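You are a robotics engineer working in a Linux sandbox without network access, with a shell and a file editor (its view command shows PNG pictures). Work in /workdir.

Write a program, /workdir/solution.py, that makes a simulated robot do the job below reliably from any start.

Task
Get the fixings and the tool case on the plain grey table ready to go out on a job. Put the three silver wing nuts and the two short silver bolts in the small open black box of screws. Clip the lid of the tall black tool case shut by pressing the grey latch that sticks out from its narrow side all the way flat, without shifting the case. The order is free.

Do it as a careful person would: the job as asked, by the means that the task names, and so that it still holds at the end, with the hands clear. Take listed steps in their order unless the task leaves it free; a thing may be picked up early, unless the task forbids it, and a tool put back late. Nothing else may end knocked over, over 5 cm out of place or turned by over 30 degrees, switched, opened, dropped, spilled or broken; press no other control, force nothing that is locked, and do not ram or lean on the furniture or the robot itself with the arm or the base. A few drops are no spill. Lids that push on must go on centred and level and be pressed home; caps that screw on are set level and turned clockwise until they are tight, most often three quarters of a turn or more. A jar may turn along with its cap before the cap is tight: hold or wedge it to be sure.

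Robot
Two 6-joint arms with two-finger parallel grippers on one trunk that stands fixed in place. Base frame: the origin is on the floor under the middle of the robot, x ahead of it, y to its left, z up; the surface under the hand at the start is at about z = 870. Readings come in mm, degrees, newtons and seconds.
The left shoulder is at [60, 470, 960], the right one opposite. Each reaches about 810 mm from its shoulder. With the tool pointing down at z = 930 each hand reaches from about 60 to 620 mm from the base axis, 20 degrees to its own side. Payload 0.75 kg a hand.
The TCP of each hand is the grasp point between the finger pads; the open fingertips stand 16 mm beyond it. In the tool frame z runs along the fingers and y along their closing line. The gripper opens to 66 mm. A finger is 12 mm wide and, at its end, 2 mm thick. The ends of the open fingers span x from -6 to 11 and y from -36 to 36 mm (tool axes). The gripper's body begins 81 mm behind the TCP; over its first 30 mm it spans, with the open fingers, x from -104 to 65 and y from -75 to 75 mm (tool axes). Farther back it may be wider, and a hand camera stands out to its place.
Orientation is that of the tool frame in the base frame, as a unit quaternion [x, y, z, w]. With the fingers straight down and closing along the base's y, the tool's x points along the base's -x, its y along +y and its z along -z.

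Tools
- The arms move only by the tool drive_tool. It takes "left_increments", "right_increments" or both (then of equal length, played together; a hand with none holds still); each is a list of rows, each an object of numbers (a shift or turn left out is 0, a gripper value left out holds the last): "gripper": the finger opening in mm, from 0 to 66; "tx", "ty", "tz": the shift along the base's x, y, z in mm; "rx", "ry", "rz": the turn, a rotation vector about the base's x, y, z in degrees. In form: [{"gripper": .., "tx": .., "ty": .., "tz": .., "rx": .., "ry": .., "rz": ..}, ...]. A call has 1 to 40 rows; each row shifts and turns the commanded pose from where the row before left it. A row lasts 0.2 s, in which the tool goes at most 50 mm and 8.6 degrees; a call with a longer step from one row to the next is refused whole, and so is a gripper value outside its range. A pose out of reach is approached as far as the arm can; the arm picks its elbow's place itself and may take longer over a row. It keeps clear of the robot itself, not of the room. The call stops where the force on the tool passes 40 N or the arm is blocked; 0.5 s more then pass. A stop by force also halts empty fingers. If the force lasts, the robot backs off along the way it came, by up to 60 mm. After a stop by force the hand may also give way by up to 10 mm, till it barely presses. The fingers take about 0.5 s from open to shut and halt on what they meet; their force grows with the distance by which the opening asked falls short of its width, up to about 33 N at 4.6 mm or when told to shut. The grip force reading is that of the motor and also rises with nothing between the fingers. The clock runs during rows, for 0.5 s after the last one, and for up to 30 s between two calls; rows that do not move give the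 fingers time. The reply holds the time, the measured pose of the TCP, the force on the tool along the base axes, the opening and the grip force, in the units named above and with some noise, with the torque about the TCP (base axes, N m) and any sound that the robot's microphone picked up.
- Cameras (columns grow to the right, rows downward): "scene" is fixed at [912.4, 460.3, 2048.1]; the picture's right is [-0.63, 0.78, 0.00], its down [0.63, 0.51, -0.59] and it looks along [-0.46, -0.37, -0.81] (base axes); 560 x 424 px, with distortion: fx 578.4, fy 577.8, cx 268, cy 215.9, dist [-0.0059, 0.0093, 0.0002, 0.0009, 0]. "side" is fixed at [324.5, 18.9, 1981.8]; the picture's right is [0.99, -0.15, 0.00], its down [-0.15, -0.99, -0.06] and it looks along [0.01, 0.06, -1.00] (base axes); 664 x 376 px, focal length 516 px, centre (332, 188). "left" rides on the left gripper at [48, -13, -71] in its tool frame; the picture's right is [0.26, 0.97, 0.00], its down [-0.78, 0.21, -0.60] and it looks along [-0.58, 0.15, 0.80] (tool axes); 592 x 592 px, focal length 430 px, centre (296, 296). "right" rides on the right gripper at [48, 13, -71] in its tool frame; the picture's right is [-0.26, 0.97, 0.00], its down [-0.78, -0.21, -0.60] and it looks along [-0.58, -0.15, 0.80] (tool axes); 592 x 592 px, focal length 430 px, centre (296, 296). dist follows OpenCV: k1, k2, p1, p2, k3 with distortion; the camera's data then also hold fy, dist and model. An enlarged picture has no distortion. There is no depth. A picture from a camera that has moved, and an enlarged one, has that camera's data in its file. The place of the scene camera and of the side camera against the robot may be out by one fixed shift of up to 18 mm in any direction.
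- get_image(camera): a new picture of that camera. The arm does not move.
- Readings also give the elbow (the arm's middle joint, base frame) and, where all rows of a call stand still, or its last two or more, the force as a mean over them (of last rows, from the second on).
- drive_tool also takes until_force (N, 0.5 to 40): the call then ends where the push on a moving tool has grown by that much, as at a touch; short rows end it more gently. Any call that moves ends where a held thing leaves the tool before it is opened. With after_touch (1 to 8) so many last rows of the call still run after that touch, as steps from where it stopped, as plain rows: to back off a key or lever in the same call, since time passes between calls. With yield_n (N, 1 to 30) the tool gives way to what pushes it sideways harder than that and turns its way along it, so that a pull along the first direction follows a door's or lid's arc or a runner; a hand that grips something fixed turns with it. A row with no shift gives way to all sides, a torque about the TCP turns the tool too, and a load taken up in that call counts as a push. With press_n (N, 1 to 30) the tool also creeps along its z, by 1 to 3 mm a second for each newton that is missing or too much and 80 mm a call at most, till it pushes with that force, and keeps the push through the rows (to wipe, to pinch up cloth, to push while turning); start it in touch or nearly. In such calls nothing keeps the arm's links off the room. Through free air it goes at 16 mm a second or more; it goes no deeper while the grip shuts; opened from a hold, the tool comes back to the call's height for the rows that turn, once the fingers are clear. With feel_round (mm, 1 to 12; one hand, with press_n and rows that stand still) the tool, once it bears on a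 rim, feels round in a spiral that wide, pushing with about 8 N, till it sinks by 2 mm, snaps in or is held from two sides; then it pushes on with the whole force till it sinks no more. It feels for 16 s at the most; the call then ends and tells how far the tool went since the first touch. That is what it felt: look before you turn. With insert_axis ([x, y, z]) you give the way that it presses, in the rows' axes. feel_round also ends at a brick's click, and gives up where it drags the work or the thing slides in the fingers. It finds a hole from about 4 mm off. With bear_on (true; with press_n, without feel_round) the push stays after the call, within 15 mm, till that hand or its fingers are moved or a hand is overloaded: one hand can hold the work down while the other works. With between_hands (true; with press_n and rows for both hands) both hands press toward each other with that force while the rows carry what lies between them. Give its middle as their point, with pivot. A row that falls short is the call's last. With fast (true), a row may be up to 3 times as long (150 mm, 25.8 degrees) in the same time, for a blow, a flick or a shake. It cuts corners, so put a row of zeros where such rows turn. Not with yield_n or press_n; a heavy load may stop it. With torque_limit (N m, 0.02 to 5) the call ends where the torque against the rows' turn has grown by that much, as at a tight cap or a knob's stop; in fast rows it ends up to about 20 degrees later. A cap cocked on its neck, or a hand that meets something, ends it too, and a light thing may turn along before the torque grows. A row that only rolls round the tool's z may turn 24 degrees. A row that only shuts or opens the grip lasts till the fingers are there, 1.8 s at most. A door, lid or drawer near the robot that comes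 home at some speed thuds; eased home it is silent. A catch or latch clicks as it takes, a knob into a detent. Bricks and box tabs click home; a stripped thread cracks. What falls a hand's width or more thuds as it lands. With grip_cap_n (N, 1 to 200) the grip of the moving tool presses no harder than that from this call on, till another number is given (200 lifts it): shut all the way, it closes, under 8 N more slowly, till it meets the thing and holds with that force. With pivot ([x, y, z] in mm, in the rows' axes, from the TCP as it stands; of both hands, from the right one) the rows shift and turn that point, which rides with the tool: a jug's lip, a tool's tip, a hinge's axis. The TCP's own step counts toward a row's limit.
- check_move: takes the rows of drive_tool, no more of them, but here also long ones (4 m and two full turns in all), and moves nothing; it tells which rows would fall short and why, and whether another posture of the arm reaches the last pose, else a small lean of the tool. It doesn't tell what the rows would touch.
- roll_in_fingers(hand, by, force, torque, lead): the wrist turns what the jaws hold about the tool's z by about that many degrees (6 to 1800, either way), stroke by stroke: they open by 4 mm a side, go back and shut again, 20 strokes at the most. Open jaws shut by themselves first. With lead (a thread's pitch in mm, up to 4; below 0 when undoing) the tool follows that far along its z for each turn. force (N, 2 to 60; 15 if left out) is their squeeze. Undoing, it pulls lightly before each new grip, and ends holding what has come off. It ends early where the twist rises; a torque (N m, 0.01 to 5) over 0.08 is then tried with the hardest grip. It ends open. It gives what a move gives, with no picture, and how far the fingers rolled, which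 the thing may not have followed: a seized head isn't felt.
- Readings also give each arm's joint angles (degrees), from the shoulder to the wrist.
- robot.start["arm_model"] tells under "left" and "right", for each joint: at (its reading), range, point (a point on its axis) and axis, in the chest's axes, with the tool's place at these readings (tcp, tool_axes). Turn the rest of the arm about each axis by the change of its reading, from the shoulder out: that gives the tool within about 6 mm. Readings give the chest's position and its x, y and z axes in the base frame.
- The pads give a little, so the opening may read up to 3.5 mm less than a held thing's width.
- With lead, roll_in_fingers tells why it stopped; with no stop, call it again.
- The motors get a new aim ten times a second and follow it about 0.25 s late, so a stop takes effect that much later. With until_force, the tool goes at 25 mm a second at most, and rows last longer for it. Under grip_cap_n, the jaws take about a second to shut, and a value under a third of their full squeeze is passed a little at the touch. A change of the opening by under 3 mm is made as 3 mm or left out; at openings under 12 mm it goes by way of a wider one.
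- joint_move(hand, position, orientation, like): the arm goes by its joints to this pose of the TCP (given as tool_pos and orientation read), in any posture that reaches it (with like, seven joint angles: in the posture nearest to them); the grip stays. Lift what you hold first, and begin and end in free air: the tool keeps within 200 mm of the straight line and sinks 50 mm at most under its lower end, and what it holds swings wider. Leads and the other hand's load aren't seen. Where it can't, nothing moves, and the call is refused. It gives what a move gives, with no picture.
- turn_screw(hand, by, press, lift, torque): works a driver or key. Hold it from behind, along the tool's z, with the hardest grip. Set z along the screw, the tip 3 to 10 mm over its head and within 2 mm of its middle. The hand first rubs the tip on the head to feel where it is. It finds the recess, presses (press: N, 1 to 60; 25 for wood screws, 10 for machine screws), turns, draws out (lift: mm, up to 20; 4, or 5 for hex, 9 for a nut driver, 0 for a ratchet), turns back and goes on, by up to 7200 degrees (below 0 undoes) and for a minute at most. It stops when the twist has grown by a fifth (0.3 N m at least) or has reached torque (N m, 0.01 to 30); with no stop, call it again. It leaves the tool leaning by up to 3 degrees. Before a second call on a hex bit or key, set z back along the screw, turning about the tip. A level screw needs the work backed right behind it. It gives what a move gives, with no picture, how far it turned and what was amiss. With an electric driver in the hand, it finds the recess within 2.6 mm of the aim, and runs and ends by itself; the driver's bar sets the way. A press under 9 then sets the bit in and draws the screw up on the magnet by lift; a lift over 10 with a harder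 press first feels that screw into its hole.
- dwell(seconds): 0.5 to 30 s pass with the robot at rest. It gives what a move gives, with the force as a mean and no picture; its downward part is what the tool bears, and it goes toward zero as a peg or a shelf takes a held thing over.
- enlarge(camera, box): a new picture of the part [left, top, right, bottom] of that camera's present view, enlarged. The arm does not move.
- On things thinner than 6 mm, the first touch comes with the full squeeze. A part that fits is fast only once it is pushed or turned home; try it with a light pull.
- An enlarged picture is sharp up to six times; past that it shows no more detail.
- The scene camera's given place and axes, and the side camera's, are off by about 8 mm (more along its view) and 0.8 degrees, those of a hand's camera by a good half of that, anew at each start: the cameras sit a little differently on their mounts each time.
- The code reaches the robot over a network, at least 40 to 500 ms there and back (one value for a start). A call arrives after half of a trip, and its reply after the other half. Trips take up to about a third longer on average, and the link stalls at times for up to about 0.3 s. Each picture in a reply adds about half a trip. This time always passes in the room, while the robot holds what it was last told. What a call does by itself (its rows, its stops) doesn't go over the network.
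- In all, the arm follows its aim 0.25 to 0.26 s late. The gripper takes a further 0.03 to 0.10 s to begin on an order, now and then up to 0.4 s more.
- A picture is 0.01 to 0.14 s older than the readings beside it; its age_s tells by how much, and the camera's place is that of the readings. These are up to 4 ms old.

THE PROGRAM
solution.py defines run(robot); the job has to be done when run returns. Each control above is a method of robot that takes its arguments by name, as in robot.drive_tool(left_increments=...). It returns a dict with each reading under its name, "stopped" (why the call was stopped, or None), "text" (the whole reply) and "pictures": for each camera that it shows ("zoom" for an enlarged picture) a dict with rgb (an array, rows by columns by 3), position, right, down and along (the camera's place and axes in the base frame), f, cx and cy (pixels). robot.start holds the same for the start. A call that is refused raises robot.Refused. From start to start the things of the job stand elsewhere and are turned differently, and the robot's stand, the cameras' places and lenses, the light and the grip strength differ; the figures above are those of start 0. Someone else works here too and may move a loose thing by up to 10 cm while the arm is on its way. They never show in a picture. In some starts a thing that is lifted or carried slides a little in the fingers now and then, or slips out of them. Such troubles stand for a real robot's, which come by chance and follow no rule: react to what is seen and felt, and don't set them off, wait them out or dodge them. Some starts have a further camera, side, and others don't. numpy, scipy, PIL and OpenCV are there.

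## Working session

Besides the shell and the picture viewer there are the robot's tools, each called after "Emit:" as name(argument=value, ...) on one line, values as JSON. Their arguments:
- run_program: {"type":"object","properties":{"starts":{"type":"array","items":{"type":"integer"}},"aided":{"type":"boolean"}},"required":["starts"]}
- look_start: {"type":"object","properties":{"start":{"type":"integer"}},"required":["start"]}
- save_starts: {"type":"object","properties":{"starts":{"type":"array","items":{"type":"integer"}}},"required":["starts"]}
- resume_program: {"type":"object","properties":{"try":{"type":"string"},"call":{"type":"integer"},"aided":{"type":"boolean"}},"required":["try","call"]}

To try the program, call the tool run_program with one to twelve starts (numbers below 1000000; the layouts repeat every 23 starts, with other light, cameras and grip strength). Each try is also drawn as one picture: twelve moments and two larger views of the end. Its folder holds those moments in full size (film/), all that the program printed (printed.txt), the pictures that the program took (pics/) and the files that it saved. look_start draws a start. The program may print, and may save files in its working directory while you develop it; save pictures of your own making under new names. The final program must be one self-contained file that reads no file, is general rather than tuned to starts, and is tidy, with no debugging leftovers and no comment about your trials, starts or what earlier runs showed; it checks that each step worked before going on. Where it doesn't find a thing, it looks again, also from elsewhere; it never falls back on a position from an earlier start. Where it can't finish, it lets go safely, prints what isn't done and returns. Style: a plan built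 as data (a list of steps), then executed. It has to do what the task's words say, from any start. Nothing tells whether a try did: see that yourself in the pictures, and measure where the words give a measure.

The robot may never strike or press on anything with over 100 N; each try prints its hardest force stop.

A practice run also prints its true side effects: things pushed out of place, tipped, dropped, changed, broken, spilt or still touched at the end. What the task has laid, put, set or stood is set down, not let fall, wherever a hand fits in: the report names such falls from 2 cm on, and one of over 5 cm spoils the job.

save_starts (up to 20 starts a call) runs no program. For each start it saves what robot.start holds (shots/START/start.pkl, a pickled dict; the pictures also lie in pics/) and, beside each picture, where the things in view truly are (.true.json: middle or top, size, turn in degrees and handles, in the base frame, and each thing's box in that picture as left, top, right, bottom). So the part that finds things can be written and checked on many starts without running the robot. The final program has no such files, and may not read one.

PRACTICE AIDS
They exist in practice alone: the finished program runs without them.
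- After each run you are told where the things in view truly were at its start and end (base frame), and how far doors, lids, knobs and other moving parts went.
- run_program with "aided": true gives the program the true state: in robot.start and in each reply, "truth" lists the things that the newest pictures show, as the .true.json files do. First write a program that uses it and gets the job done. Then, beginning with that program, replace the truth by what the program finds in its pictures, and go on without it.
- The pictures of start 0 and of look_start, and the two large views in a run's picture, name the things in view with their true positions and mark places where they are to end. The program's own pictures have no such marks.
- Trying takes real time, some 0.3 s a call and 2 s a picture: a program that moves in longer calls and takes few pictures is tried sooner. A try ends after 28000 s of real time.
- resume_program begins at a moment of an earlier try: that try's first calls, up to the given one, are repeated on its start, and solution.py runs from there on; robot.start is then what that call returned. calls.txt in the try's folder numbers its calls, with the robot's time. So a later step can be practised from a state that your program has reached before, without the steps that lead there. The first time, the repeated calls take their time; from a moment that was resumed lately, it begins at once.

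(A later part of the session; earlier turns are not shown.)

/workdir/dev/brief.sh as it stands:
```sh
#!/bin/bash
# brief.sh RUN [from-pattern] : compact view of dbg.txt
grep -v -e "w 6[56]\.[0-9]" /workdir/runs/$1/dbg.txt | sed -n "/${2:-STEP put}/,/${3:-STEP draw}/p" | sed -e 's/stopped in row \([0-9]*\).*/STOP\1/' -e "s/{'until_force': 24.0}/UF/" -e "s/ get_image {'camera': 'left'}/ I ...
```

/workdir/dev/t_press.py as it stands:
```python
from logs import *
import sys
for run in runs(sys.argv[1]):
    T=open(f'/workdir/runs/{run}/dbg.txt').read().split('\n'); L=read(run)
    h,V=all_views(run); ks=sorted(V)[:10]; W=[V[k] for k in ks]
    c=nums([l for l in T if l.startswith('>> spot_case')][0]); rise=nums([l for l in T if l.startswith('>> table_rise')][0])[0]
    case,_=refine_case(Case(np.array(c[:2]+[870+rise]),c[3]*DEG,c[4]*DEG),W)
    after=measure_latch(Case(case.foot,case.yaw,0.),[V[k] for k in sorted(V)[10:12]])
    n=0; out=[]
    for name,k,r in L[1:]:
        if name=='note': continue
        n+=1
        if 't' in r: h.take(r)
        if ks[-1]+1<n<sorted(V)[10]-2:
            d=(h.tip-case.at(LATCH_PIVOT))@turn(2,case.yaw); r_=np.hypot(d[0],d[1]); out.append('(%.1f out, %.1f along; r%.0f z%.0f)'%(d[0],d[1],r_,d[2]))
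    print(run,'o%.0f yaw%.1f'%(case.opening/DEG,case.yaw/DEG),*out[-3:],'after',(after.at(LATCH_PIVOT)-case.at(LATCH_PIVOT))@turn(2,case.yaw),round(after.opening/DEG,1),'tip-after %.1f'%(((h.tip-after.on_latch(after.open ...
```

```bash
cd /workdir/dev; python3 t_press.py 012; for r in 012_start12 012_start21; do W=200 ./brief.sh $r "see that no" | head -16; done
```

```text
012_start12 o64 yaw88.7 (52.1 out, 29.6 along; r60 z-6) (28.4 out, 56.3 along; r63 z5) (9.5 out, 60.4 along; r61 z5) after [0.3 1.5 0. ] -1.9 tip-after -1.8
012_start15 o74 yaw90.0 (30.5 out, 53.5 along; r62 z6) (11.5 out, 58.3 along; r59 z6) (9.2 out, 58.5 along; r59 z5) after [ 0.2 10.4  0. ] -0.4 tip-after -0.2
012_start16 o65 yaw89.3 (52.1 out, 29.3 along; r60 z-5) (28.4 out, 51.8 along; r59 z3) (10.4 out, 58.5 along; r59 z3) after [0.2 1.8 0. ] -1.4 tip-after -1.2
012_start18 o65 yaw91.5 (53.9 out, 28.8 along; r61 z-4) (27.1 out, 56.1 along; r62 z2) (10.2 out, 59.4 along; r60 z2) after [3.1 1.7 0. ] -6.9 tip-after -4.1
012_start20 o65 yaw90.0 (28.7 out, 52.2 along; r60 z1) (11.6 out, 60.0 along; r61 z3) (9.2 out, 59.6 along; r60 z3) after [-0.6  1.2  0. ] -3.9 tip-after -4.7
012_start21 o66 yaw89.6 (52.5 out, 30.5 along; r61 z-4) (29.6 out, 52.6 along; r60 z2) (10.7 out, 57.4 along; r58 z3) after [ 1.3 -0.2  0. ] -5.4 tip-after -4.3
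012_start22 o67 yaw89.4 (52.9 out, 28.8 along; r60 z-3) (27.4 out, 54.1 along; r61 z-1) (10.1 out, 60.7 along; r62 z2) after [1.9 1.4 0. ] -4.9 tip-after -3.2
012_start7 o67 yaw90.0 (49.9 out, 28.5 along; r57 z-2) (29.3 out, 54.8 along; r62 z0) (9.3 out, 59.4 along; r60 z1) after [-0.4  3.5  0. ] -1.5 tip-after -2.0
== STEP see that no part is left on the table 0
img 146 148 150 152 154 156 158 160
>> refine_box thing [406.9  19.4] y153.0
>> find_box thing [406.9  19.4] y153.0
>> find_parts [B[335.3 156.9] y186 s0.60, B[550.  380.8] y99 s0.49, B[636.6  50.2] y15 s0.44, B[ 658.5 -160.6] y160 s0.40, B[548.4  31.7] y118 s0.32, B[222.1 302.7] y104 s0.27, B[544.4 111.8] y89 s0.2
>> plan_grasp way [335.3 156.9 869.6] h   6 t  0 l  0
  161 l t364 9  [341.7, 165.0, 971.3] F [10.1, -14.5, 1.7] w 29.9 0.0  ['stops so far: 1, the hardest at 40 N']
img 162
>> find_parts [B[334.3 157.7] y184 s0.62]
  163 l t367 4  [343.5, 168.1, 944.9] F [0.6, -2.5, 6.1] w 29.9 0.1  ['stops so far: 1, the hardest at 40 N']
    go [334.3 157.7 926.6] err [-1.5  3.6  1.4] 
  164 l t369 6  [342.6, 167.4, 907.5] F [-1.4, 2.5, 4.0] w 29.9 0.0  ['stops so far: 1, the hardest at 40 N']
    go [334.3 157.7 895.6] err [-2.4  3.4 -4.9] 
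  165 l t372 9 UF [343.2, 166.2, 885.7] F [3.7, -2.9, 14.9] w 29.2 0.0  ['stops so far: 1, the hardest at 40 N']
    ease [334.3 157.7 869.6] err [-1.6  2.5 -0.6] short -0.0
  166 l t373 2  [343.5, 163.0, 885.6] F [3.9, -5.7, 12.0] w 5.1 27.2  ['stops so far: 1, the hardest at 40 N']
== STEP see that no part is left on the table 0
img 117 119 121 123 125 127 129 131
>> refine_box thing [491.6 188.6] y176.3
>> find_box thing [491.6 188.6] y176.3
>> find_parts [B[346.8 205.9] y6 s0.51, B[556.5 427.7] y100 s0.36, B[588.2 144.6] y85 s0.35, B[657.6 179.1] y132 s0.31]
>> plan_grasp way [346.8 205.9 867.3] h   6 t  0 l  0
  132 l t265 9  [350.9, 217.7, 969.7] F [13.1, -13.3, 2.6] w 29.8 0.1  ['stops so far: 2, the hardest at 40 N']
img 133
>> find_parts [B[345.7 206.2] y4 s0.56]
  134 l t267 4  [351.5, 219.2, 941.8] F [3.7, -1.1, 7.6] w 29.8 0.0  ['stops so far: 2, the hardest at 40 N']
    go [345.7 206.2 924.3] err [1.  2.  1.4] 
  135 l t269 6  [348.8, 217.4, 910.4] F [3.0, -1.7, 7.0] w 29.8 0.1  ['stops so far: 2, the hardest at 40 N']
    go [345.7 206.2 893.3] err [-1.5  0.5  1. ] 
  136 l t271 9 UF [350.0, 215.9, 885.1] F [1.0, -1.6, 19.3] w 29.4 0.0  ['stops so far: 2, the hardest at 40 N']
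  137 l t272 1 UF [350.0, 215.6, 885.1] F [3.2, -5.9, 21.1] w 30.4 1.7  ['stops so far: 2, the hardest at 40 N']
    ease [345.7 206.2 867.3] err [-0.  -1.2  1.7] short 1.7
```

```bash
cd /workdir; ls; ls runs | tail -20; cd dev; wc -l src/*; cat brief.sh; cat build.py
```

```text
dev
pics
runs
shots
solution.py
start0
view
008_start21
008_start3
008_start4
008_start7
009_start0
009_start12
009_start4
010_start0
011_start16
011_start19
011_start22
011_start3
012_start12
012_start15
012_start16
012_start18
012_start20
012_start21
012_start22
012_start7
  162 src/10_head.py
   66 src/20_view.py
  226 src/30_hand.py
   86 src/40_calib.py
   91 src/50_case.py
  199 src/60_things.py
  151 src/70_plan.py
  281 src/80_job.py
 1262 total
#!/bin/bash
# brief.sh RUN [from-pattern] : compact view of dbg.txt
grep -v -e "w 6[56]\.[0-9]" /workdir/runs/$1/dbg.txt | sed -n "/${2:-STEP put}/,/${3:-STEP draw}/p" | sed -e 's/stopped in row \([0-9]*\).*/STOP\1/' -e "s/{'until_force': 24.0}/UF/" -e "s/ get_image {'camera': 'left'}/ IMG/" | awk '/IMG/{img=img" "$1;next} {if(img!=""){print "img"img; img=""} print}' | cut -c1-${W:-190}
import glob,sys
src=''.join(open(f).read() for f in sorted(glob.glob('/workdir/dev/src/*.py')))
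open('/workdir/dev/sol.py','w').write(src)
for extra in sys.argv[1:]:
    if extra!='final': src+='\n\n'+open('/workdir/dev/'+extra+'.py').read()
if len(sys.argv)>1: open('/workdir/solution.py','w').write(src)
```

```bash
cd /workdir/dev; cat src/10_head.py src/20_view.py src/30_hand.py
```

```text
"""Clip the tool case shut and put the wing nuts and the bolts in the box of screws.

Lengths are in mm and angles in radians, in the robot's base frame.  The working hand
first calibrates its own camera and joints from a round of pictures; every later place
is measured with that camera just before it is needed.
"""
import itertools
from dataclasses import dataclass

import cv2
import numpy as np
from scipy import ndimage, optimize
from scipy.spatial.distance import cdist
from scipy.spatial.transform import Rotation

DEBUG = False
DEG = np.pi / 180
UP = np.array([0.0, 0.0, 1.0])
NOTHING = np.empty((0, 3))

# The things of the job.
TABLE_HEIGHT = 870.0
PART_COUNT = 5
PART_SIZE = np.array([40.0, 14.0, 19.0])
NUT_HOLE, NUT_HUB, NUT_HUB_HEIGHT = 3.2, 6.0, 8.0
NUT_WING, NUT_WING_HEIGHT = 17.0, 16.5
BOLT_HEIGHT = 3.0
BOX_FOOT = np.array([110.0, 70.0])
BOX_RIM = np.array([96.0, 57.0])
BOX_HEIGHT, BOX_FLOOR = 52.0, 4.0
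CASE_SIZE = np.array([320.0, 180.0, 400.0])
CASE_HANDLE = (np.array([0.0, 20.0, 420.0]), np.array([150.0, 30.0, 44.0]))
LATCH_PIVOT = np.array([166.0, -62.0, 200.0])
LATCH_PLATE = (np.array([31.5, 6.0]), np.array([71.0, 4.0, 80.0]))
LATCH_WIDEST = 80 * DEG

# The robot.
FINGERTIP = np.array([3.0, 0.0, 16.0])
FINGERTIP_CORNER = 9.0
WIDE_OPEN = 66.0
JOINT_BAND = np.array([0.15, 1.0, 0.4, 0.22, 0.26, 0.15]) * DEG
SHOULDER_SAG = 0.0027 * DEG
JOINT_DOUBT = np.array([0.1, 0.7, 1.0, 1.5, 2.0, 3.0]) * DEG
MOUNT_DOUBT = np.array([0.4 * DEG] * 3 + [3.0] * 3)
LONGEST_REACH = 586.0

# How the job is done.
LATCH_PRESS_RADIUS, LATCH_TOUCH, LATCH_FLAT = 60.0, 10.2, 1 * DEG
EMPTY_OPENING, CARRY_HEIGHT, TOUCH_FORCE = 0.6, 85.0, 24.0
FAINT_SCORE, SURE_SCORE = 0.25, 0.42


class Trouble(Exception):
    """A step did not work."""


# ---------------------------------------------------------------- geometry

def turn(axis, angle):
    """Rotation matrices about the x (0), y (1) or z (2) axis."""
    angle = np.asarray(angle, float)
    i, j = (axis + 1) % 3, (axis + 2) % 3
    matrix = np.zeros(angle.shape + (3, 3))
    matrix[..., axis, axis] = 1
    matrix[..., i, i] = matrix[..., j, j] = np.cos(angle)
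    matrix[..., j, i] = np.sin(angle)
    matrix[..., i, j] = -np.sin(angle)
    return matrix


def attitude(heading, tilt, lean=0.0):
    """Tool axes with the fingers tilted from straight down toward a heading, and leant aside."""
    return turn(2, heading) @ turn(1, np.pi - np.asarray(tilt)) @ turn(0, lean)


def level(angle):
    """The level unit vector at this angle from the x axis."""
    return turn(2, angle)[..., 0]


def bearing(vector):
    return np.arctan2(vector[..., 1], vector[..., 0])


def wrap(angle, period=2 * np.pi):
    return (angle + period / 2) % period - period / 2


def length(vector):
    return np.linalg.norm(vector, axis=-1)


def grid(*axes):
    """Every combination of the given values, one combination a row."""
    return np.stack(np.meshgrid(*axes, indexing="ij"), -1).reshape(-1, len(axes)).astype(float)


@dataclass
class Block:
    """An upright cuboid."""
    centre: np.ndarray
    size: np.ndarray
    yaw: float = 0.0

    def distance(self, points):
        excess = np.abs((points - self.centre) @ turn(2, self.yaw)) - np.asarray(self.size) / 2
        return length(np.maximum(excess, 0)) + np.minimum(excess.max(-1), 0)

    def grown(self, margin):
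        return Block(self.centre, self.size + 2 * margin, self.yaw)

    def sides(self, spacing):
        """Points that tile the four upright faces, and each tile's outward area."""
        points, areas = [], []
        for axis, sign in itertools.product((0, 1), (-1, 1)):
            counts = np.ceil(np.asarray(self.size) / spacing).astype(int)
            counts[axis] = 1
            tiles = grid(*[(np.arange(n) + 0.5) / n - 0.5 for n in counts])
            tiles[:, axis] = sign / 2
            area = np.zeros_like(tiles)
            area[:, axis] = sign * np.prod(self.size) / self.size[axis] / len(tiles)
            points.append(tiles * self.size)
            areas.append(area)
        axes = turn(2, self.yaw)
        return self.centre + np.vstack(points) @ axes.T, np.vstack(areas) @ axes.T


@dataclass
class Thing:
    """Something that stands on the table: the middle of its foot and its turn."""
    foot: np.ndarray
    yaw: float

    def at(self, offset):
        return self.foot + np.asarray(offset, float) @ turn(2, self.yaw).T

    def block(self, size):
        return Block(self.at([0, 0, size[2] / 2]), np.asarray(size, float), self.yaw)


@dataclass
class Part(Thing):
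    """A wing nut or a bolt, with its long way along its yaw."""
    score: float = 0.0
    upright_nut: bool = False


@dataclass
class Case(Thing):
    """The tool case.  Its yaw points out of the narrow side that bears the latch."""
    opening: float = LATCH_WIDEST

    def on_latch(self, opening, along, outward):
        """A point in the frame of the latch, when that stands open by this angle."""
        way = self.yaw + np.pi / 2 - opening
        return self.at(LATCH_PIVOT) + along * level(way) + outward * level(way - np.pi / 2)

    def plate(self):
        return Block(self.on_latch(self.opening, *LATCH_PLATE[0]), LATCH_PLATE[1], self.yaw + np.pi / 2 - self.opening)

    def blocks(self):
        return [self.block(CASE_SIZE), Block(self.at(CASE_HANDLE[0]), CASE_HANDLE[1], self.yaw), self.plate()]


# ---------------------------------------------------------------- pictures

class View:
    """A picture and the place of its camera."""

    def __init__(self, picture):
        self.rgb = picture["rgb"]
        self.grey = cv2.cvtColor(self.rgb, cv2.COLOR_RGB2GRAY).astype(np.float32)
        self.position = np.array(picture["position"], float)
        self.axes = np.array([picture["right"], picture["down"], picture["along"]], float)
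        self.focal = np.array([picture["f"], picture.get("fy", picture["f"])])
        self.centre = np.array([picture["cx"], picture["cy"]])
        self.free = np.ones(self.grey.shape, np.float32)

    def project(self, points):
        seen = (points - self.position) @ self.axes.T
        pixels = seen[..., :2] / np.maximum(seen[..., 2:], 1e-3) * self.focal + self.centre
        return np.clip(pixels, -1e4, 1e4)

    def sample(self, image, points):
        """The image's values where these points show; 0 outside the picture."""
        pixels = self.project(points).astype(np.float32)
        rows = pixels if pixels.ndim == 3 else pixels.reshape(1, -1, 2)
        values = cv2.remap(image, rows, None, cv2.INTER_LINEAR, borderValue=0)
        return values.reshape(pixels.shape[:-1] + image.shape[2:])

    def rays(self, points):
        """The rays to these points, in the camera's axes, at a depth of 1."""
        return np.c_[(self.project(points) - self.centre) / self.focal, np.ones(len(points))]


class Chart:
    """A level square, on which pictures are laid out as if seen from straight above."""

    def __init__(self, centre, half, pitch):
        self.pitch, self.size = pitch, 2 * int(half / pitch) + 1
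        self.corner = centre - np.array([1, 1, 0]) * (self.size // 2) * pitch

    def at(self, pixels):
        pixels = np.asarray(pixels, float)
        return self.corner + np.concatenate([pixels * self.pitch, np.zeros_like(pixels[..., :1])], -1)

    def pixels(self, points):
        return (points - self.corner)[..., :2] / self.pitch

    def draw(self, view, image, rise=0.0):
        """The view's image on the chart, when that is raised by so much."""
        to_camera = view.axes @ np.column_stack([[self.pitch, 0, 0], [0, self.pitch, 0],
                                                 self.corner + rise * UP - view.position])
        lens = np.array([[view.focal[0], 0, view.centre[0]], [0, view.focal[1], view.centre[1]], [0, 0, 1]])
        drawn = cv2.warpPerspective(image, lens @ to_camera, (self.size, self.size),
                                    flags=cv2.INTER_LINEAR | cv2.WARP_INVERSE_MAP)
        steps = np.arange(self.size)
        drawn[steps * to_camera[2, 0] + steps[:, None] * to_camera[2, 1] + to_camera[2, 2] < 10] = 0
        return drawn


class HandView(View):
    """A hand camera's picture, with what is needed to correct the camera's place."""

    def __init__(self, picture, joints, opening):
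        super().__init__(picture)
        self.joints, self.opening = joints, opening
        self.given = self.position, self.axes


# ---------------------------------------------------------------- the arms

def outline(xs, ys, zs, spacing=14.0):
    """Points on the surface of a cuboid."""
    points = grid(*[np.linspace(a, b, int(np.ceil((b - a) / spacing)) + 1) for a, b in (xs, ys, zs)])
    return points[((points == points.min(0)) | (points == points.max(0))).any(1)]


# The left gripper's rail, motor and cameras, in tool axes; the right one is its mirror image.
GRIPPER_BODY = np.vstack([
    outline((-22, 22), (-75, 75), (-98, -78), 20),
    outline((-62, 22), (-30, 30), (-135, -100), 25),
    outline((-108, -62), (-24, 24), (-135, -91), 24),
    outline((42, 65), (-25, 0), (-92, -68), 13),
])
FINGER_PROFILE = [(16, -3, 9, 2), (3, -8, 13, 7), (-10, -13, 17, 12), (-20, -17, 20, 15),
                  (-32, -21, 24, 17), (-50, -28, 29, 20), (-68, -20, 20, 20)]


def finger_points(opening):
    """Points on both fingers, in tool axes; the profile's rows hold z, both x limits and the thickness."""
    one = np.vstack([grid(np.linspace(low, high, 3), [opening / 2, opening / 2 + thick], [z])
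                     for z, low, high, thick in FINGER_PROFILE])
    return np.vstack([one, one * [1, -1, 1]])


class Hand:
    """One arm.  Its joints are heading, shoulder, elbow, forearm roll, wrist bend and spin."""

    def __init__(self, robot, side):
        self.robot, self.side = robot, side
        model = robot.start["arm_model"][side]
        points = np.array(model["point"] + [model["tcp"]])
        self.shoulder = points[1] + robot.start["chest position"]
        self.links = length(points[[3, 5, 7]] - points[[1, 3, 5]])
        self.body = GRIPPER_BODY * [1, np.sign(self.shoulder[1]), 1]
        self.offsets = np.zeros(6)
        self.mount_error = np.zeros(6)
        self.lag = np.zeros(6)
        self.take(robot.start)
        position, axes = self.forward(self.read_joints)
        camera = View(robot.start["pictures"][side])
        self.camera = View(robot.start["pictures"][side])
        self.mount = (camera.position - position) @ axes, camera.axes @ axes

    # Kinematics

    def skeleton(self, joints):
        """Elbow, wrist and the tool's axes."""
        heading, shoulder, elbow, roll, bend, spin = np.moveaxis(joints, -1, 0)
        upper = turn(2, heading) @ turn(1, shoulder)
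        fore = upper @ turn(1, elbow)
        at_elbow = self.shoulder + self.links[0] * upper[..., 2]
        at_wrist = at_elbow + self.links[1] * fore[..., 2]
        return at_elbow, at_wrist, fore @ turn(2, roll) @ turn(1, bend) @ turn(2, spin)

    def forward(self, joints):
        _, wrist, axes = self.skeleton(joints)
        return wrist + self.links[2] * axes[..., 2], axes

    def inverse(self, position, axes):
        """The joints for a tool pose, with the elbow up; stretched where it is out of reach."""
        upper, fore, hand = self.links
        wrist = position - hand * axes[..., 2] - self.shoulder
        elbow = np.arccos(np.clip((length(wrist) ** 2 - upper ** 2 - fore ** 2) / (2 * upper * fore), -1, 1))
        shoulder = (np.arctan2(length(wrist[..., :2]), wrist[..., 2])
                    - np.arctan2(fore * np.sin(elbow), upper + fore * np.cos(elbow)))
        rest = np.swapaxes(turn(2, bearing(wrist)) @ turn(1, shoulder + elbow), -1, -2) @ axes
        return np.stack([bearing(wrist), shoulder, elbow, np.arctan2(rest[..., 1, 2], rest[..., 0, 2]),
                         np.arccos(np.clip(rest[..., 2, 2], -1, 1)),
                         np.arctan2(rest[..., 2, 1], -rest[..., 2, 0])], -1)

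    def reach(self, joints):
        return length(self.skeleton(joints)[1] - self.shoulder)

    def comfortable(self, joints):
        """Whether the joints keep away from their limits and from singular postures."""
        low = np.array([-120, -50, 0, -125, 18, -165]) * DEG
        high = np.array([120, 78, 145, 125, 121, 165]) * DEG
        return ((joints > low) & (joints < high)).all(-1) & (self.reach(joints) < LONGEST_REACH)

    def clearance(self, joints, blocks, opening, extra=NOTHING):
        """The least distance from the arm, and further points in tool axes, to the blocks."""
        elbow, wrist, axes = self.skeleton(joints)
        position = wrist + self.links[2] * axes[..., 2]
        hull = np.vstack([self.body, finger_points(opening), extra])
        steps = np.linspace(0, 1, 9)[:, None]
        points = np.concatenate([
            position[..., None, :] + hull @ np.swapaxes(axes, -1, -2),
            wrist[..., None, :] + steps * (elbow - wrist)[..., None, :],
            wrist[..., None, :] + steps[1:4] * (position - wrist)[..., None, :]], -2)
        radii = np.r_[np.zeros(len(hull)), np.full(12, 36.0)]
        return np.min([(block.distance(points) - radii).min(-1) for block in blocks], 0)

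    # Readings

    def take(self, reply):
        self.reply = reply
        axes = Rotation.from_quat(reply[self.side + "_orientation"]).as_matrix()
        self.read_joints = self.inverse(np.array(reply[self.side + "_tool_pos"]), axes)
        self.opening = reply[self.side + "_gripper_width"]

    @property
    def joints(self):
        return self.read_joints + self.offsets

    @property
    def pose(self):
        return self.forward(self.joints)

    @property
    def tip(self):
        position, axes = self.pose
        return position + axes @ FINGERTIP

    def tip_joints(self, tip, axes):
        """The joints that bring the fingertips to this point."""
        return self.inverse(tip - axes @ FINGERTIP, axes)

    # Camera

    def camera_in_tool(self, error):
        """The camera's place and axes in the tool's frame."""
        return self.mount[0] + error[3:], self.mount[1] @ Rotation.from_rotvec(error[:3]).as_matrix().T

    def camera_pose(self, view, offsets, error):
        """Where the camera truly stood, given the joints' offsets and the mount's error."""
        (read, true), (read_axes, true_axes) = self.forward(view.joints + np.array([np.zeros(6), offsets]))
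        place = (view.given[0] - read) @ read_axes + error[3:]
        axes = view.given[1] @ read_axes @ Rotation.from_rotvec(error[:3]).as_matrix().T
        return true + true_axes @ place, axes @ true_axes.T

    def in_picture(self, points, error):
        """The pixels of points given in the tool's frame."""
        self.camera.position, self.camera.axes = self.camera_in_tool(error)
        return self.camera.project(points)

    def correct(self, view):
        """Give the view its calibrated place, and mask the fingers in it."""
        view.position, view.axes = self.camera_pose(view, self.offsets, self.mount_error)
        view.free = np.ones(view.grey.shape, np.float32)
        points = finger_points(view.opening)
        for finger in np.split(points[points[:, 2] > -60], 2):
            pixels = self.in_picture(finger, self.mount_error)
            cv2.fillConvexPoly(view.free, cv2.convexHull(np.round(pixels).astype(np.int32)), 0.0)
        view.free = cv2.erode(view.free, np.ones((9, 9), np.uint8))
        return view

    def look(self):
        picture = self.robot.get_image(camera=self.side)["pictures"][self.side]
        return self.correct(HandView(picture, self.read_joints, self.opening))

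    # Motion

    def drive(self, rows, **options):
        """Play rows; returns why they were stopped, or None."""
        for first in range(0, len(rows), 40):
            self.take(self.robot.drive_tool(**{self.side + "_increments": rows[first:first + 40]}, **options))
            if self.reply["stopped"]:
                break
        return self.reply["stopped"]

    def grip(self, opening):
        self.drive([{"gripper": float(opening)}, {}])

    def rows_between(self, start, goal, step):
        """Rows that take the commanded joints from start to goal."""
        ends, ends_axes = self.forward(np.array([start, goal]))
        count = max(length(ends[1] - ends[0]) / step, np.abs(goal - start).max() / (8 * DEG), 1)
        for count in itertools.count(int(np.ceil(count))):
            places, axes = self.forward(np.linspace(start, goal, count + 1))
            turns = Rotation.from_matrix(axes[1:] @ np.swapaxes(axes[:-1], -1, -2)).as_rotvec(degrees=True)
            shifts = np.diff(places, axis=0)
            if length(shifts).max() < 45 and length(turns).max() < 8.3:
                return [dict(zip(("tx", "ty", "tz", "rx", "ry", "rz"), row))
                        for row in np.hstack([shifts, turns]).tolist()]

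    def aim(self, joints, lag):
        """The joints to command so that the arm comes to rest at the given ones."""
        aim = joints - self.offsets + lag
        aim[1] -= SHOULDER_SAG * length((self.skeleton(joints)[1] - self.shoulder)[:2])
        return aim

    def follow(self, path, step=32.0, opening=None, **options):
        """Go through a list of joint vectors, leading each joint by its friction band."""
        expected, lag, rows = self.joints, self.lag, []
        for goal in path:
            moves = np.abs(goal - expected) > 0.05 * DEG
            new_lag = np.where(moves, np.sign(goal - expected) * JOINT_BAND, lag)
            goal = np.where(moves, goal, expected)
            rows += self.rows_between(self.aim(expected, lag), self.aim(goal, new_lag), step)
            expected, lag = goal, new_lag
        if opening is not None:
            rows[0]["gripper"] = float(opening)
        stopped = self.drive(rows, **options)
        self.lag = np.zeros(6) if stopped else np.clip(lag + expected - self.joints, -JOINT_BAND, JOINT_BAND)
        return stopped

    def line(self, tip, axes=None, spacing=12.0):
        """Joint vectors that take the fingertips straight to a point, the tool turning to the axes."""
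        start, start_axes = self.tip, self.pose[1]
        swing = Rotation.from_matrix((start_axes if axes is None else axes) @ start_axes.T).as_rotvec()
        shares = np.linspace(0, 1, int(length(tip - start) / spacing) + 2)[1:, None]
        return self.tip_joints(start + shares * (tip - start),
                               Rotation.from_rotvec(shares * swing).as_matrix() @ start_axes)

    def go(self, tip, axes, step=14.0):
        """Take the fingertips straight to a point in free air."""
        if self.follow(self.line(tip, axes), step):
            raise Trouble("the hand met something on its way")

    def ease(self, tip, axes):
        """Take the fingertips slowly to a point, or to a light touch; returns how far they stayed short."""
        way = (tip - self.tip) / length(tip - self.tip)
        for _ in range(4):
            before = self.tip
            stopped = self.follow(self.line(tip, axes), step=3.5, until_force=TOUCH_FORCE)
            short = (tip - self.tip) @ way
            if short > 6 and not stopped:
                self.follow(self.line(self.tip - short * way, axes), step=3.5)
                break
            if short < 1.2 or (self.tip - before) @ way < 1.0:
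                break
        return short
```

```bash
cd /workdir/dev; cat src/80_job.py
```

```text
# ---------------------------------------------------------------- the job

# Looks at the table: the target in the case's frame, the heading from facing the latch, the tilt, the distance.
TABLE_LOOKS = [
    ([540, 150, 0], -45 * DEG, -10 * DEG, 400),
    ([420, 120, 0], -45 * DEG, -30 * DEG, 370),
    ([350, 0, 0], -15 * DEG, -20 * DEG, 370),
    ([480, 30, 0], 25 * DEG, -20 * DEG, 340),
    ([420, 80, 0], 140 * DEG, -25 * DEG, 400),
    ([330, 140, 0], 150 * DEG, -30 * DEG, 370),
    ([270, 0, 0], 70 * DEG, -5 * DEG, 330),
    ([260, 110, 0], 25 * DEG, -10 * DEG, 340),
]
BOX_LOOKS = [([0, 0, 30], heading * DEG, 0 * DEG, 330) for heading in (-50, 40, 130)]
LATCH_LOOKS = [
    ([160, -10, 170], 35 * DEG, 30 * DEG, 290),
    ([160, -20, 185], -5 * DEG, 45 * DEG, 270),
]


class Job:
    """What is known of the things, and the steps that are done to them."""

    def __init__(self, robot):
        self.robot = robot
        self.table = TABLE_HEIGHT
        self.case = self.box = self.hand = self.helper = None
        self.parts = []
        self.margin = 70.0
        self.way_out = None
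        self.grasp, self.held = None, NOTHING
        self.stowed = 0

    # What stands in the way

    def far_side(self):
        """1 or -1: which way along the case's own y axis leads away from the robot."""
        return np.sign(level(self.case.yaw + np.pi / 2) @ self.case.foot)

    def fixtures(self):
        """The case, and room for the equipment that stands beyond the table."""
        beyond = [Thing(self.case.at([0, self.far_side() * (CASE_SIZE[1] / 2 + gap + 400), 0]), self.case.yaw)
                  .block([3000, 800, height]) for gap, height in ((8, 68), (50, 125))]
        return self.case.blocks() + beyond

    def box_blocks(self):
        return [self.box.block([*BOX_FOOT, BOX_HEIGHT / 2]), self.box.block([*BOX_RIM + 6, BOX_HEIGHT])]

    def obstacles(self):
        """All that the arm must clear as it travels; the box may stand anywhere on the table."""
        return self.fixtures() + [Block(self.table * UP, np.array([4000, 4000, 2 * BOX_HEIGHT]))]

    # Moving and looking

    def travel(self, hand, goal, opening=None):
        widest = max(hand.opening, opening or 0)
        if hand.follow(route(hand, goal, self.obstacles(), min(self.margin, 40.0), widest, self.held), opening=opening):
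            raise Trouble("the arm met something on its way")

    def look_from(self, looks, origin=None):
        views, laden = [], len(self.held) > 0
        for target, heading, tilt, distance in looks:
            goal = viewpoint(self.hand, self.obstacles(), (origin or self.case).at(target),
                             self.case.yaw + np.pi + heading, tilt, distance, max(self.margin, 40.0), laden)
            self.travel(self.hand, goal, None if laden else WIDE_OPEN)
            views.append(self.hand.look())
        return views

    def table_chart(self):
        return Chart(self.case.at([420, -40 * self.far_side(), 0]), 290, 1.0)

    def parts_in(self, views, chart):
        """The parts that the views show on the strip of table in front of the case."""
        screens = [block.grown(3) for block in self.case.blocks() + self.box_blocks()]
        across = self.far_side() * level(self.case.yaw + np.pi / 2)
        return [part for part in find_parts(views, chart, screens)
                if -205 < (part.foot - self.case.foot) @ across < (95 if part.upright_nut else 68)]

    def locate_box(self, views):
        box = find_box(views, self.table_chart())
        if box is None:
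            raise Trouble("the box of screws was not seen")
        self.box = box

    def take_stock(self, views):
        self.locate_box(views)
        least = FAINT_SCORE if self.stowed < PART_COUNT else SURE_SCORE
        self.parts = sorted((part for part in self.parts_in(views, self.table_chart()) if part.score > least),
                            key=lambda part: -part.score)

    def gauge_latch(self):
        views = self.look_from(LATCH_LOOKS)
        self.case = measure_latch(self.case, views) or refine_case(self.case, views)[0]

    def back_out(self):
        if self.way_out is not None:
            tip, axes = self.way_out
            self.way_out = None
            self.hand.go(tip, axes)
            if self.hand.tip[2] < tip[2] - 12:
                self.hand.go(tip, axes)

    def check_held(self):
        if self.hand.opening < EMPTY_OPENING:
            self.held = NOTHING
            raise Trouble("the part is not in the fingers")

    def let_go(self):
        """Get the hand into free air, and set down what it still holds where that came from."""
        hand = self.hand
        self.back_out()
        if len(self.held) and hand.opening > EMPTY_OPENING:
            self.way_out = self.grasp.above(CARRY_HEIGHT), self.grasp.axes
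            self.travel(hand, hand.tip_joints(*self.way_out))
            hand.go(self.grasp.above(BOX_HEIGHT + 10), self.grasp.axes)
            hand.ease(self.grasp.above(1.0), self.grasp.axes)
            hand.grip(self.grasp.opening)
            self.back_out()
        self.held = NOTHING

    # Steps

    def find_case(self, attempt):
        picture = self.robot.get_image(camera="scene")["pictures"]["scene"]
        self.case = spot_case([View(picture)], self.table)
        sides = ("left", "right") if self.case.foot[1] < 0 else ("right", "left")
        self.hand, self.helper = (Hand(self.robot, side) for side in sides)

    def park_helper(self, attempt):
        hand = self.helper
        position, axes = hand.pose
        if hand.clearance(hand.joints, self.case.blocks(), WIDE_OPEN) < 100:
            hand.follow([hand.inverse(position + [-110, 0, 0], axes)])
        self.travel(hand, hand.inverse(hand.shoulder + [150, 0, 190], attitude(0, 0)))

    def survey(self, attempt):
        views = self.look_from(TABLE_LOOKS + LATCH_LOOKS)
        calibrate(self.hand, views, Chart(self.case.at([330, 120 * self.far_side(), 0]), 420, 0.8))
        self.table += table_rise(views, self.table_chart())
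        self.case.foot[2] = self.table
        self.case, _ = refine_case(self.case, views)
        self.take_stock(views)
        self.margin = 25.0

    def press_latch(self, attempt):
        hand = self.hand
        if attempt:
            self.gauge_latch()
        tips, axes = plan_sweep(hand, self.case, 1.5 * attempt)
        self.travel(hand, hand.tip_joints(tips[0], axes), 0.0)
        outward = level(self.case.yaw)
        self.way_out = tips[0], axes
        hand.go(tips[1], axes)
        self.way_out = tips[len(tips) // 2] + 50 * outward, axes
        for stretch in np.split(tips[2:], [8, 13]):
            if hand.follow(hand.tip_joints(stretch, axes), step=6.0):
                raise Trouble("the latch does not give")
        if (hand.tip - tips[-1]) @ outward > 0.8:
            hand.go(hand.tip + outward * ((tips[-1] - hand.tip) @ outward), hand.pose[1])
        self.case.opening = 0.0
        self.way_out = tips[-1] + 60 * outward, axes
        self.back_out()
        self.gauge_latch()
        if self.case.opening > LATCH_FLAT:
            raise Trouble("the latch is not flat")

    def pick(self, part, trusted):
        hand = self.hand
        loose = self.box_blocks() + [other.block(PART_SIZE) for other in self.parts[:PART_COUNT - self.stowed - 1]]
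        grasp = plan_grasp(hand, part, loose + [block.grown(3) for block in self.fixtures()])
        self.travel(hand, hand.tip_joints(grasp.above(CARRY_HEIGHT), grasp.axes), grasp.opening)
        near = [seen for seen in self.parts_in([hand.look()], Chart(part.foot, 60, 0.5))
                if length(seen.foot - part.foot) < 8 and abs(wrap(seen.yaw - part.yaw, np.pi)) < 20 * DEG]
        if near:
            grasp.tip = grasp.tip + near[0].foot - part.foot
            part.foot = near[0].foot
        elif not trusted:
            raise Trouble("the part is no longer where it was seen")
        self.way_out = grasp.above(CARRY_HEIGHT), grasp.axes
        hand.go(grasp.above(BOX_HEIGHT + 5), grasp.axes)
        hand.go(grasp.above(26), grasp.axes, step=8.0)
        if hand.ease(grasp.tip, grasp.axes) > 5:
            raise Trouble("the fingers did not get down to the table")
        hand.grip(0)
        self.grasp, self.held = grasp, held_points(grasp, part)
        self.check_held()
        self.back_out()
        self.check_held()

    def carry_to_box(self, opening):
        """Bring the part over the box, and see that this still stands there; returns the way in."""
        hand = self.hand
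        for _ in range(3):
            release = plan_release(hand, self.box, self.held, opening, self.stowed, self.fixtures())
            self.travel(hand, hand.tip_joints(release.above(CARRY_HEIGHT), release.axes))
            self.check_held()
            seen = refine_box(self.box, [hand.look()])
            if seen:
                release.tip = release.tip + seen.foot - self.box.foot
                return release
            self.locate_box(self.look_from(BOX_LOOKS, self.box))
        raise Trouble("the box was not seen under the hand")

    def put_in_box(self):
        hand = self.hand
        release = self.carry_to_box(max(hand.opening + 10, 17.0))
        self.way_out = release.above(CARRY_HEIGHT), release.axes
        hand.go(release.above(BOX_HEIGHT + 14), release.axes, step=8.0)
        hand.go(release.above(BOX_HEIGHT), release.axes, step=8.0)
        self.check_held()
        if hand.ease(release.above(28), release.axes) > 5 or hand.ease(release.tip, release.axes) > 26:
            raise Trouble("the part did not get into the box")
        hand.grip(release.opening)
        self.held = NOTHING
        self.stowed += 1
        self.back_out()

    def stow_part(self, attempt):
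        fresh = attempt > 0 or not self.parts
        if fresh:
            self.take_stock(self.look_from(TABLE_LOOKS))
        if not self.parts:
            raise Trouble("no more wing nuts or bolts were seen on the table")
        self.pick(self.parts.pop(attempt // 2 % len(self.parts)), fresh)
        self.put_in_box()

    def check_table(self, attempt):
        self.take_stock(self.look_from(TABLE_LOOKS))
        if self.parts:
            self.pick(self.parts.pop(attempt // 2 % len(self.parts)), True)
            self.put_in_box()
            raise Trouble("a part was still on the table")

    def withdraw(self, attempt):
        self.travel(self.hand, self.hand.inverse(self.hand.shoulder + [190, 0, 170], attitude(0, 0)), WIDE_OPEN)


@dataclass
class Step:
    what: str
    action: callable
    tries: int
    needed_for_the_rest: bool = False


PLAN = [
    Step("find the tool case", Job.find_case, 2, True),
    Step("move the idle hand aside", Job.park_helper, 2, True),
    Step("survey the table", Job.survey, 3, True),
    Step("press the latch flat", Job.press_latch, 3),
    *[Step(f"put part {number + 1} of {PART_COUNT} in the box", Job.stow_part, 5) for number in range(PART_COUNT)],
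    Step("see that no part is left on the table", Job.check_table, 4),
    Step("draw the hand back", Job.withdraw, 2),
]


def carry_out(job, step):
    """Try a step until it works; returns what was amiss in the end, or None."""
    for attempt in range(step.tries):
        try:
            return step.action(job, attempt)
        except (Trouble, job.robot.Refused) as trouble:
            amiss = str(trouble)
        try:
            job.let_go()
        except (Trouble, job.robot.Refused) as trouble:
            amiss += f"; {trouble}"
    return amiss


def run(robot):
    job = Job(robot)
    for number, step in enumerate(PLAN):
        amiss = carry_out(job, step)
        if amiss:
            print(f"Not done: {step.what} ({amiss}).")
            if step.needed_for_the_rest:
                print("Not begun:", "; ".join(later.what for later in PLAN[number + 1:]))
                return
```

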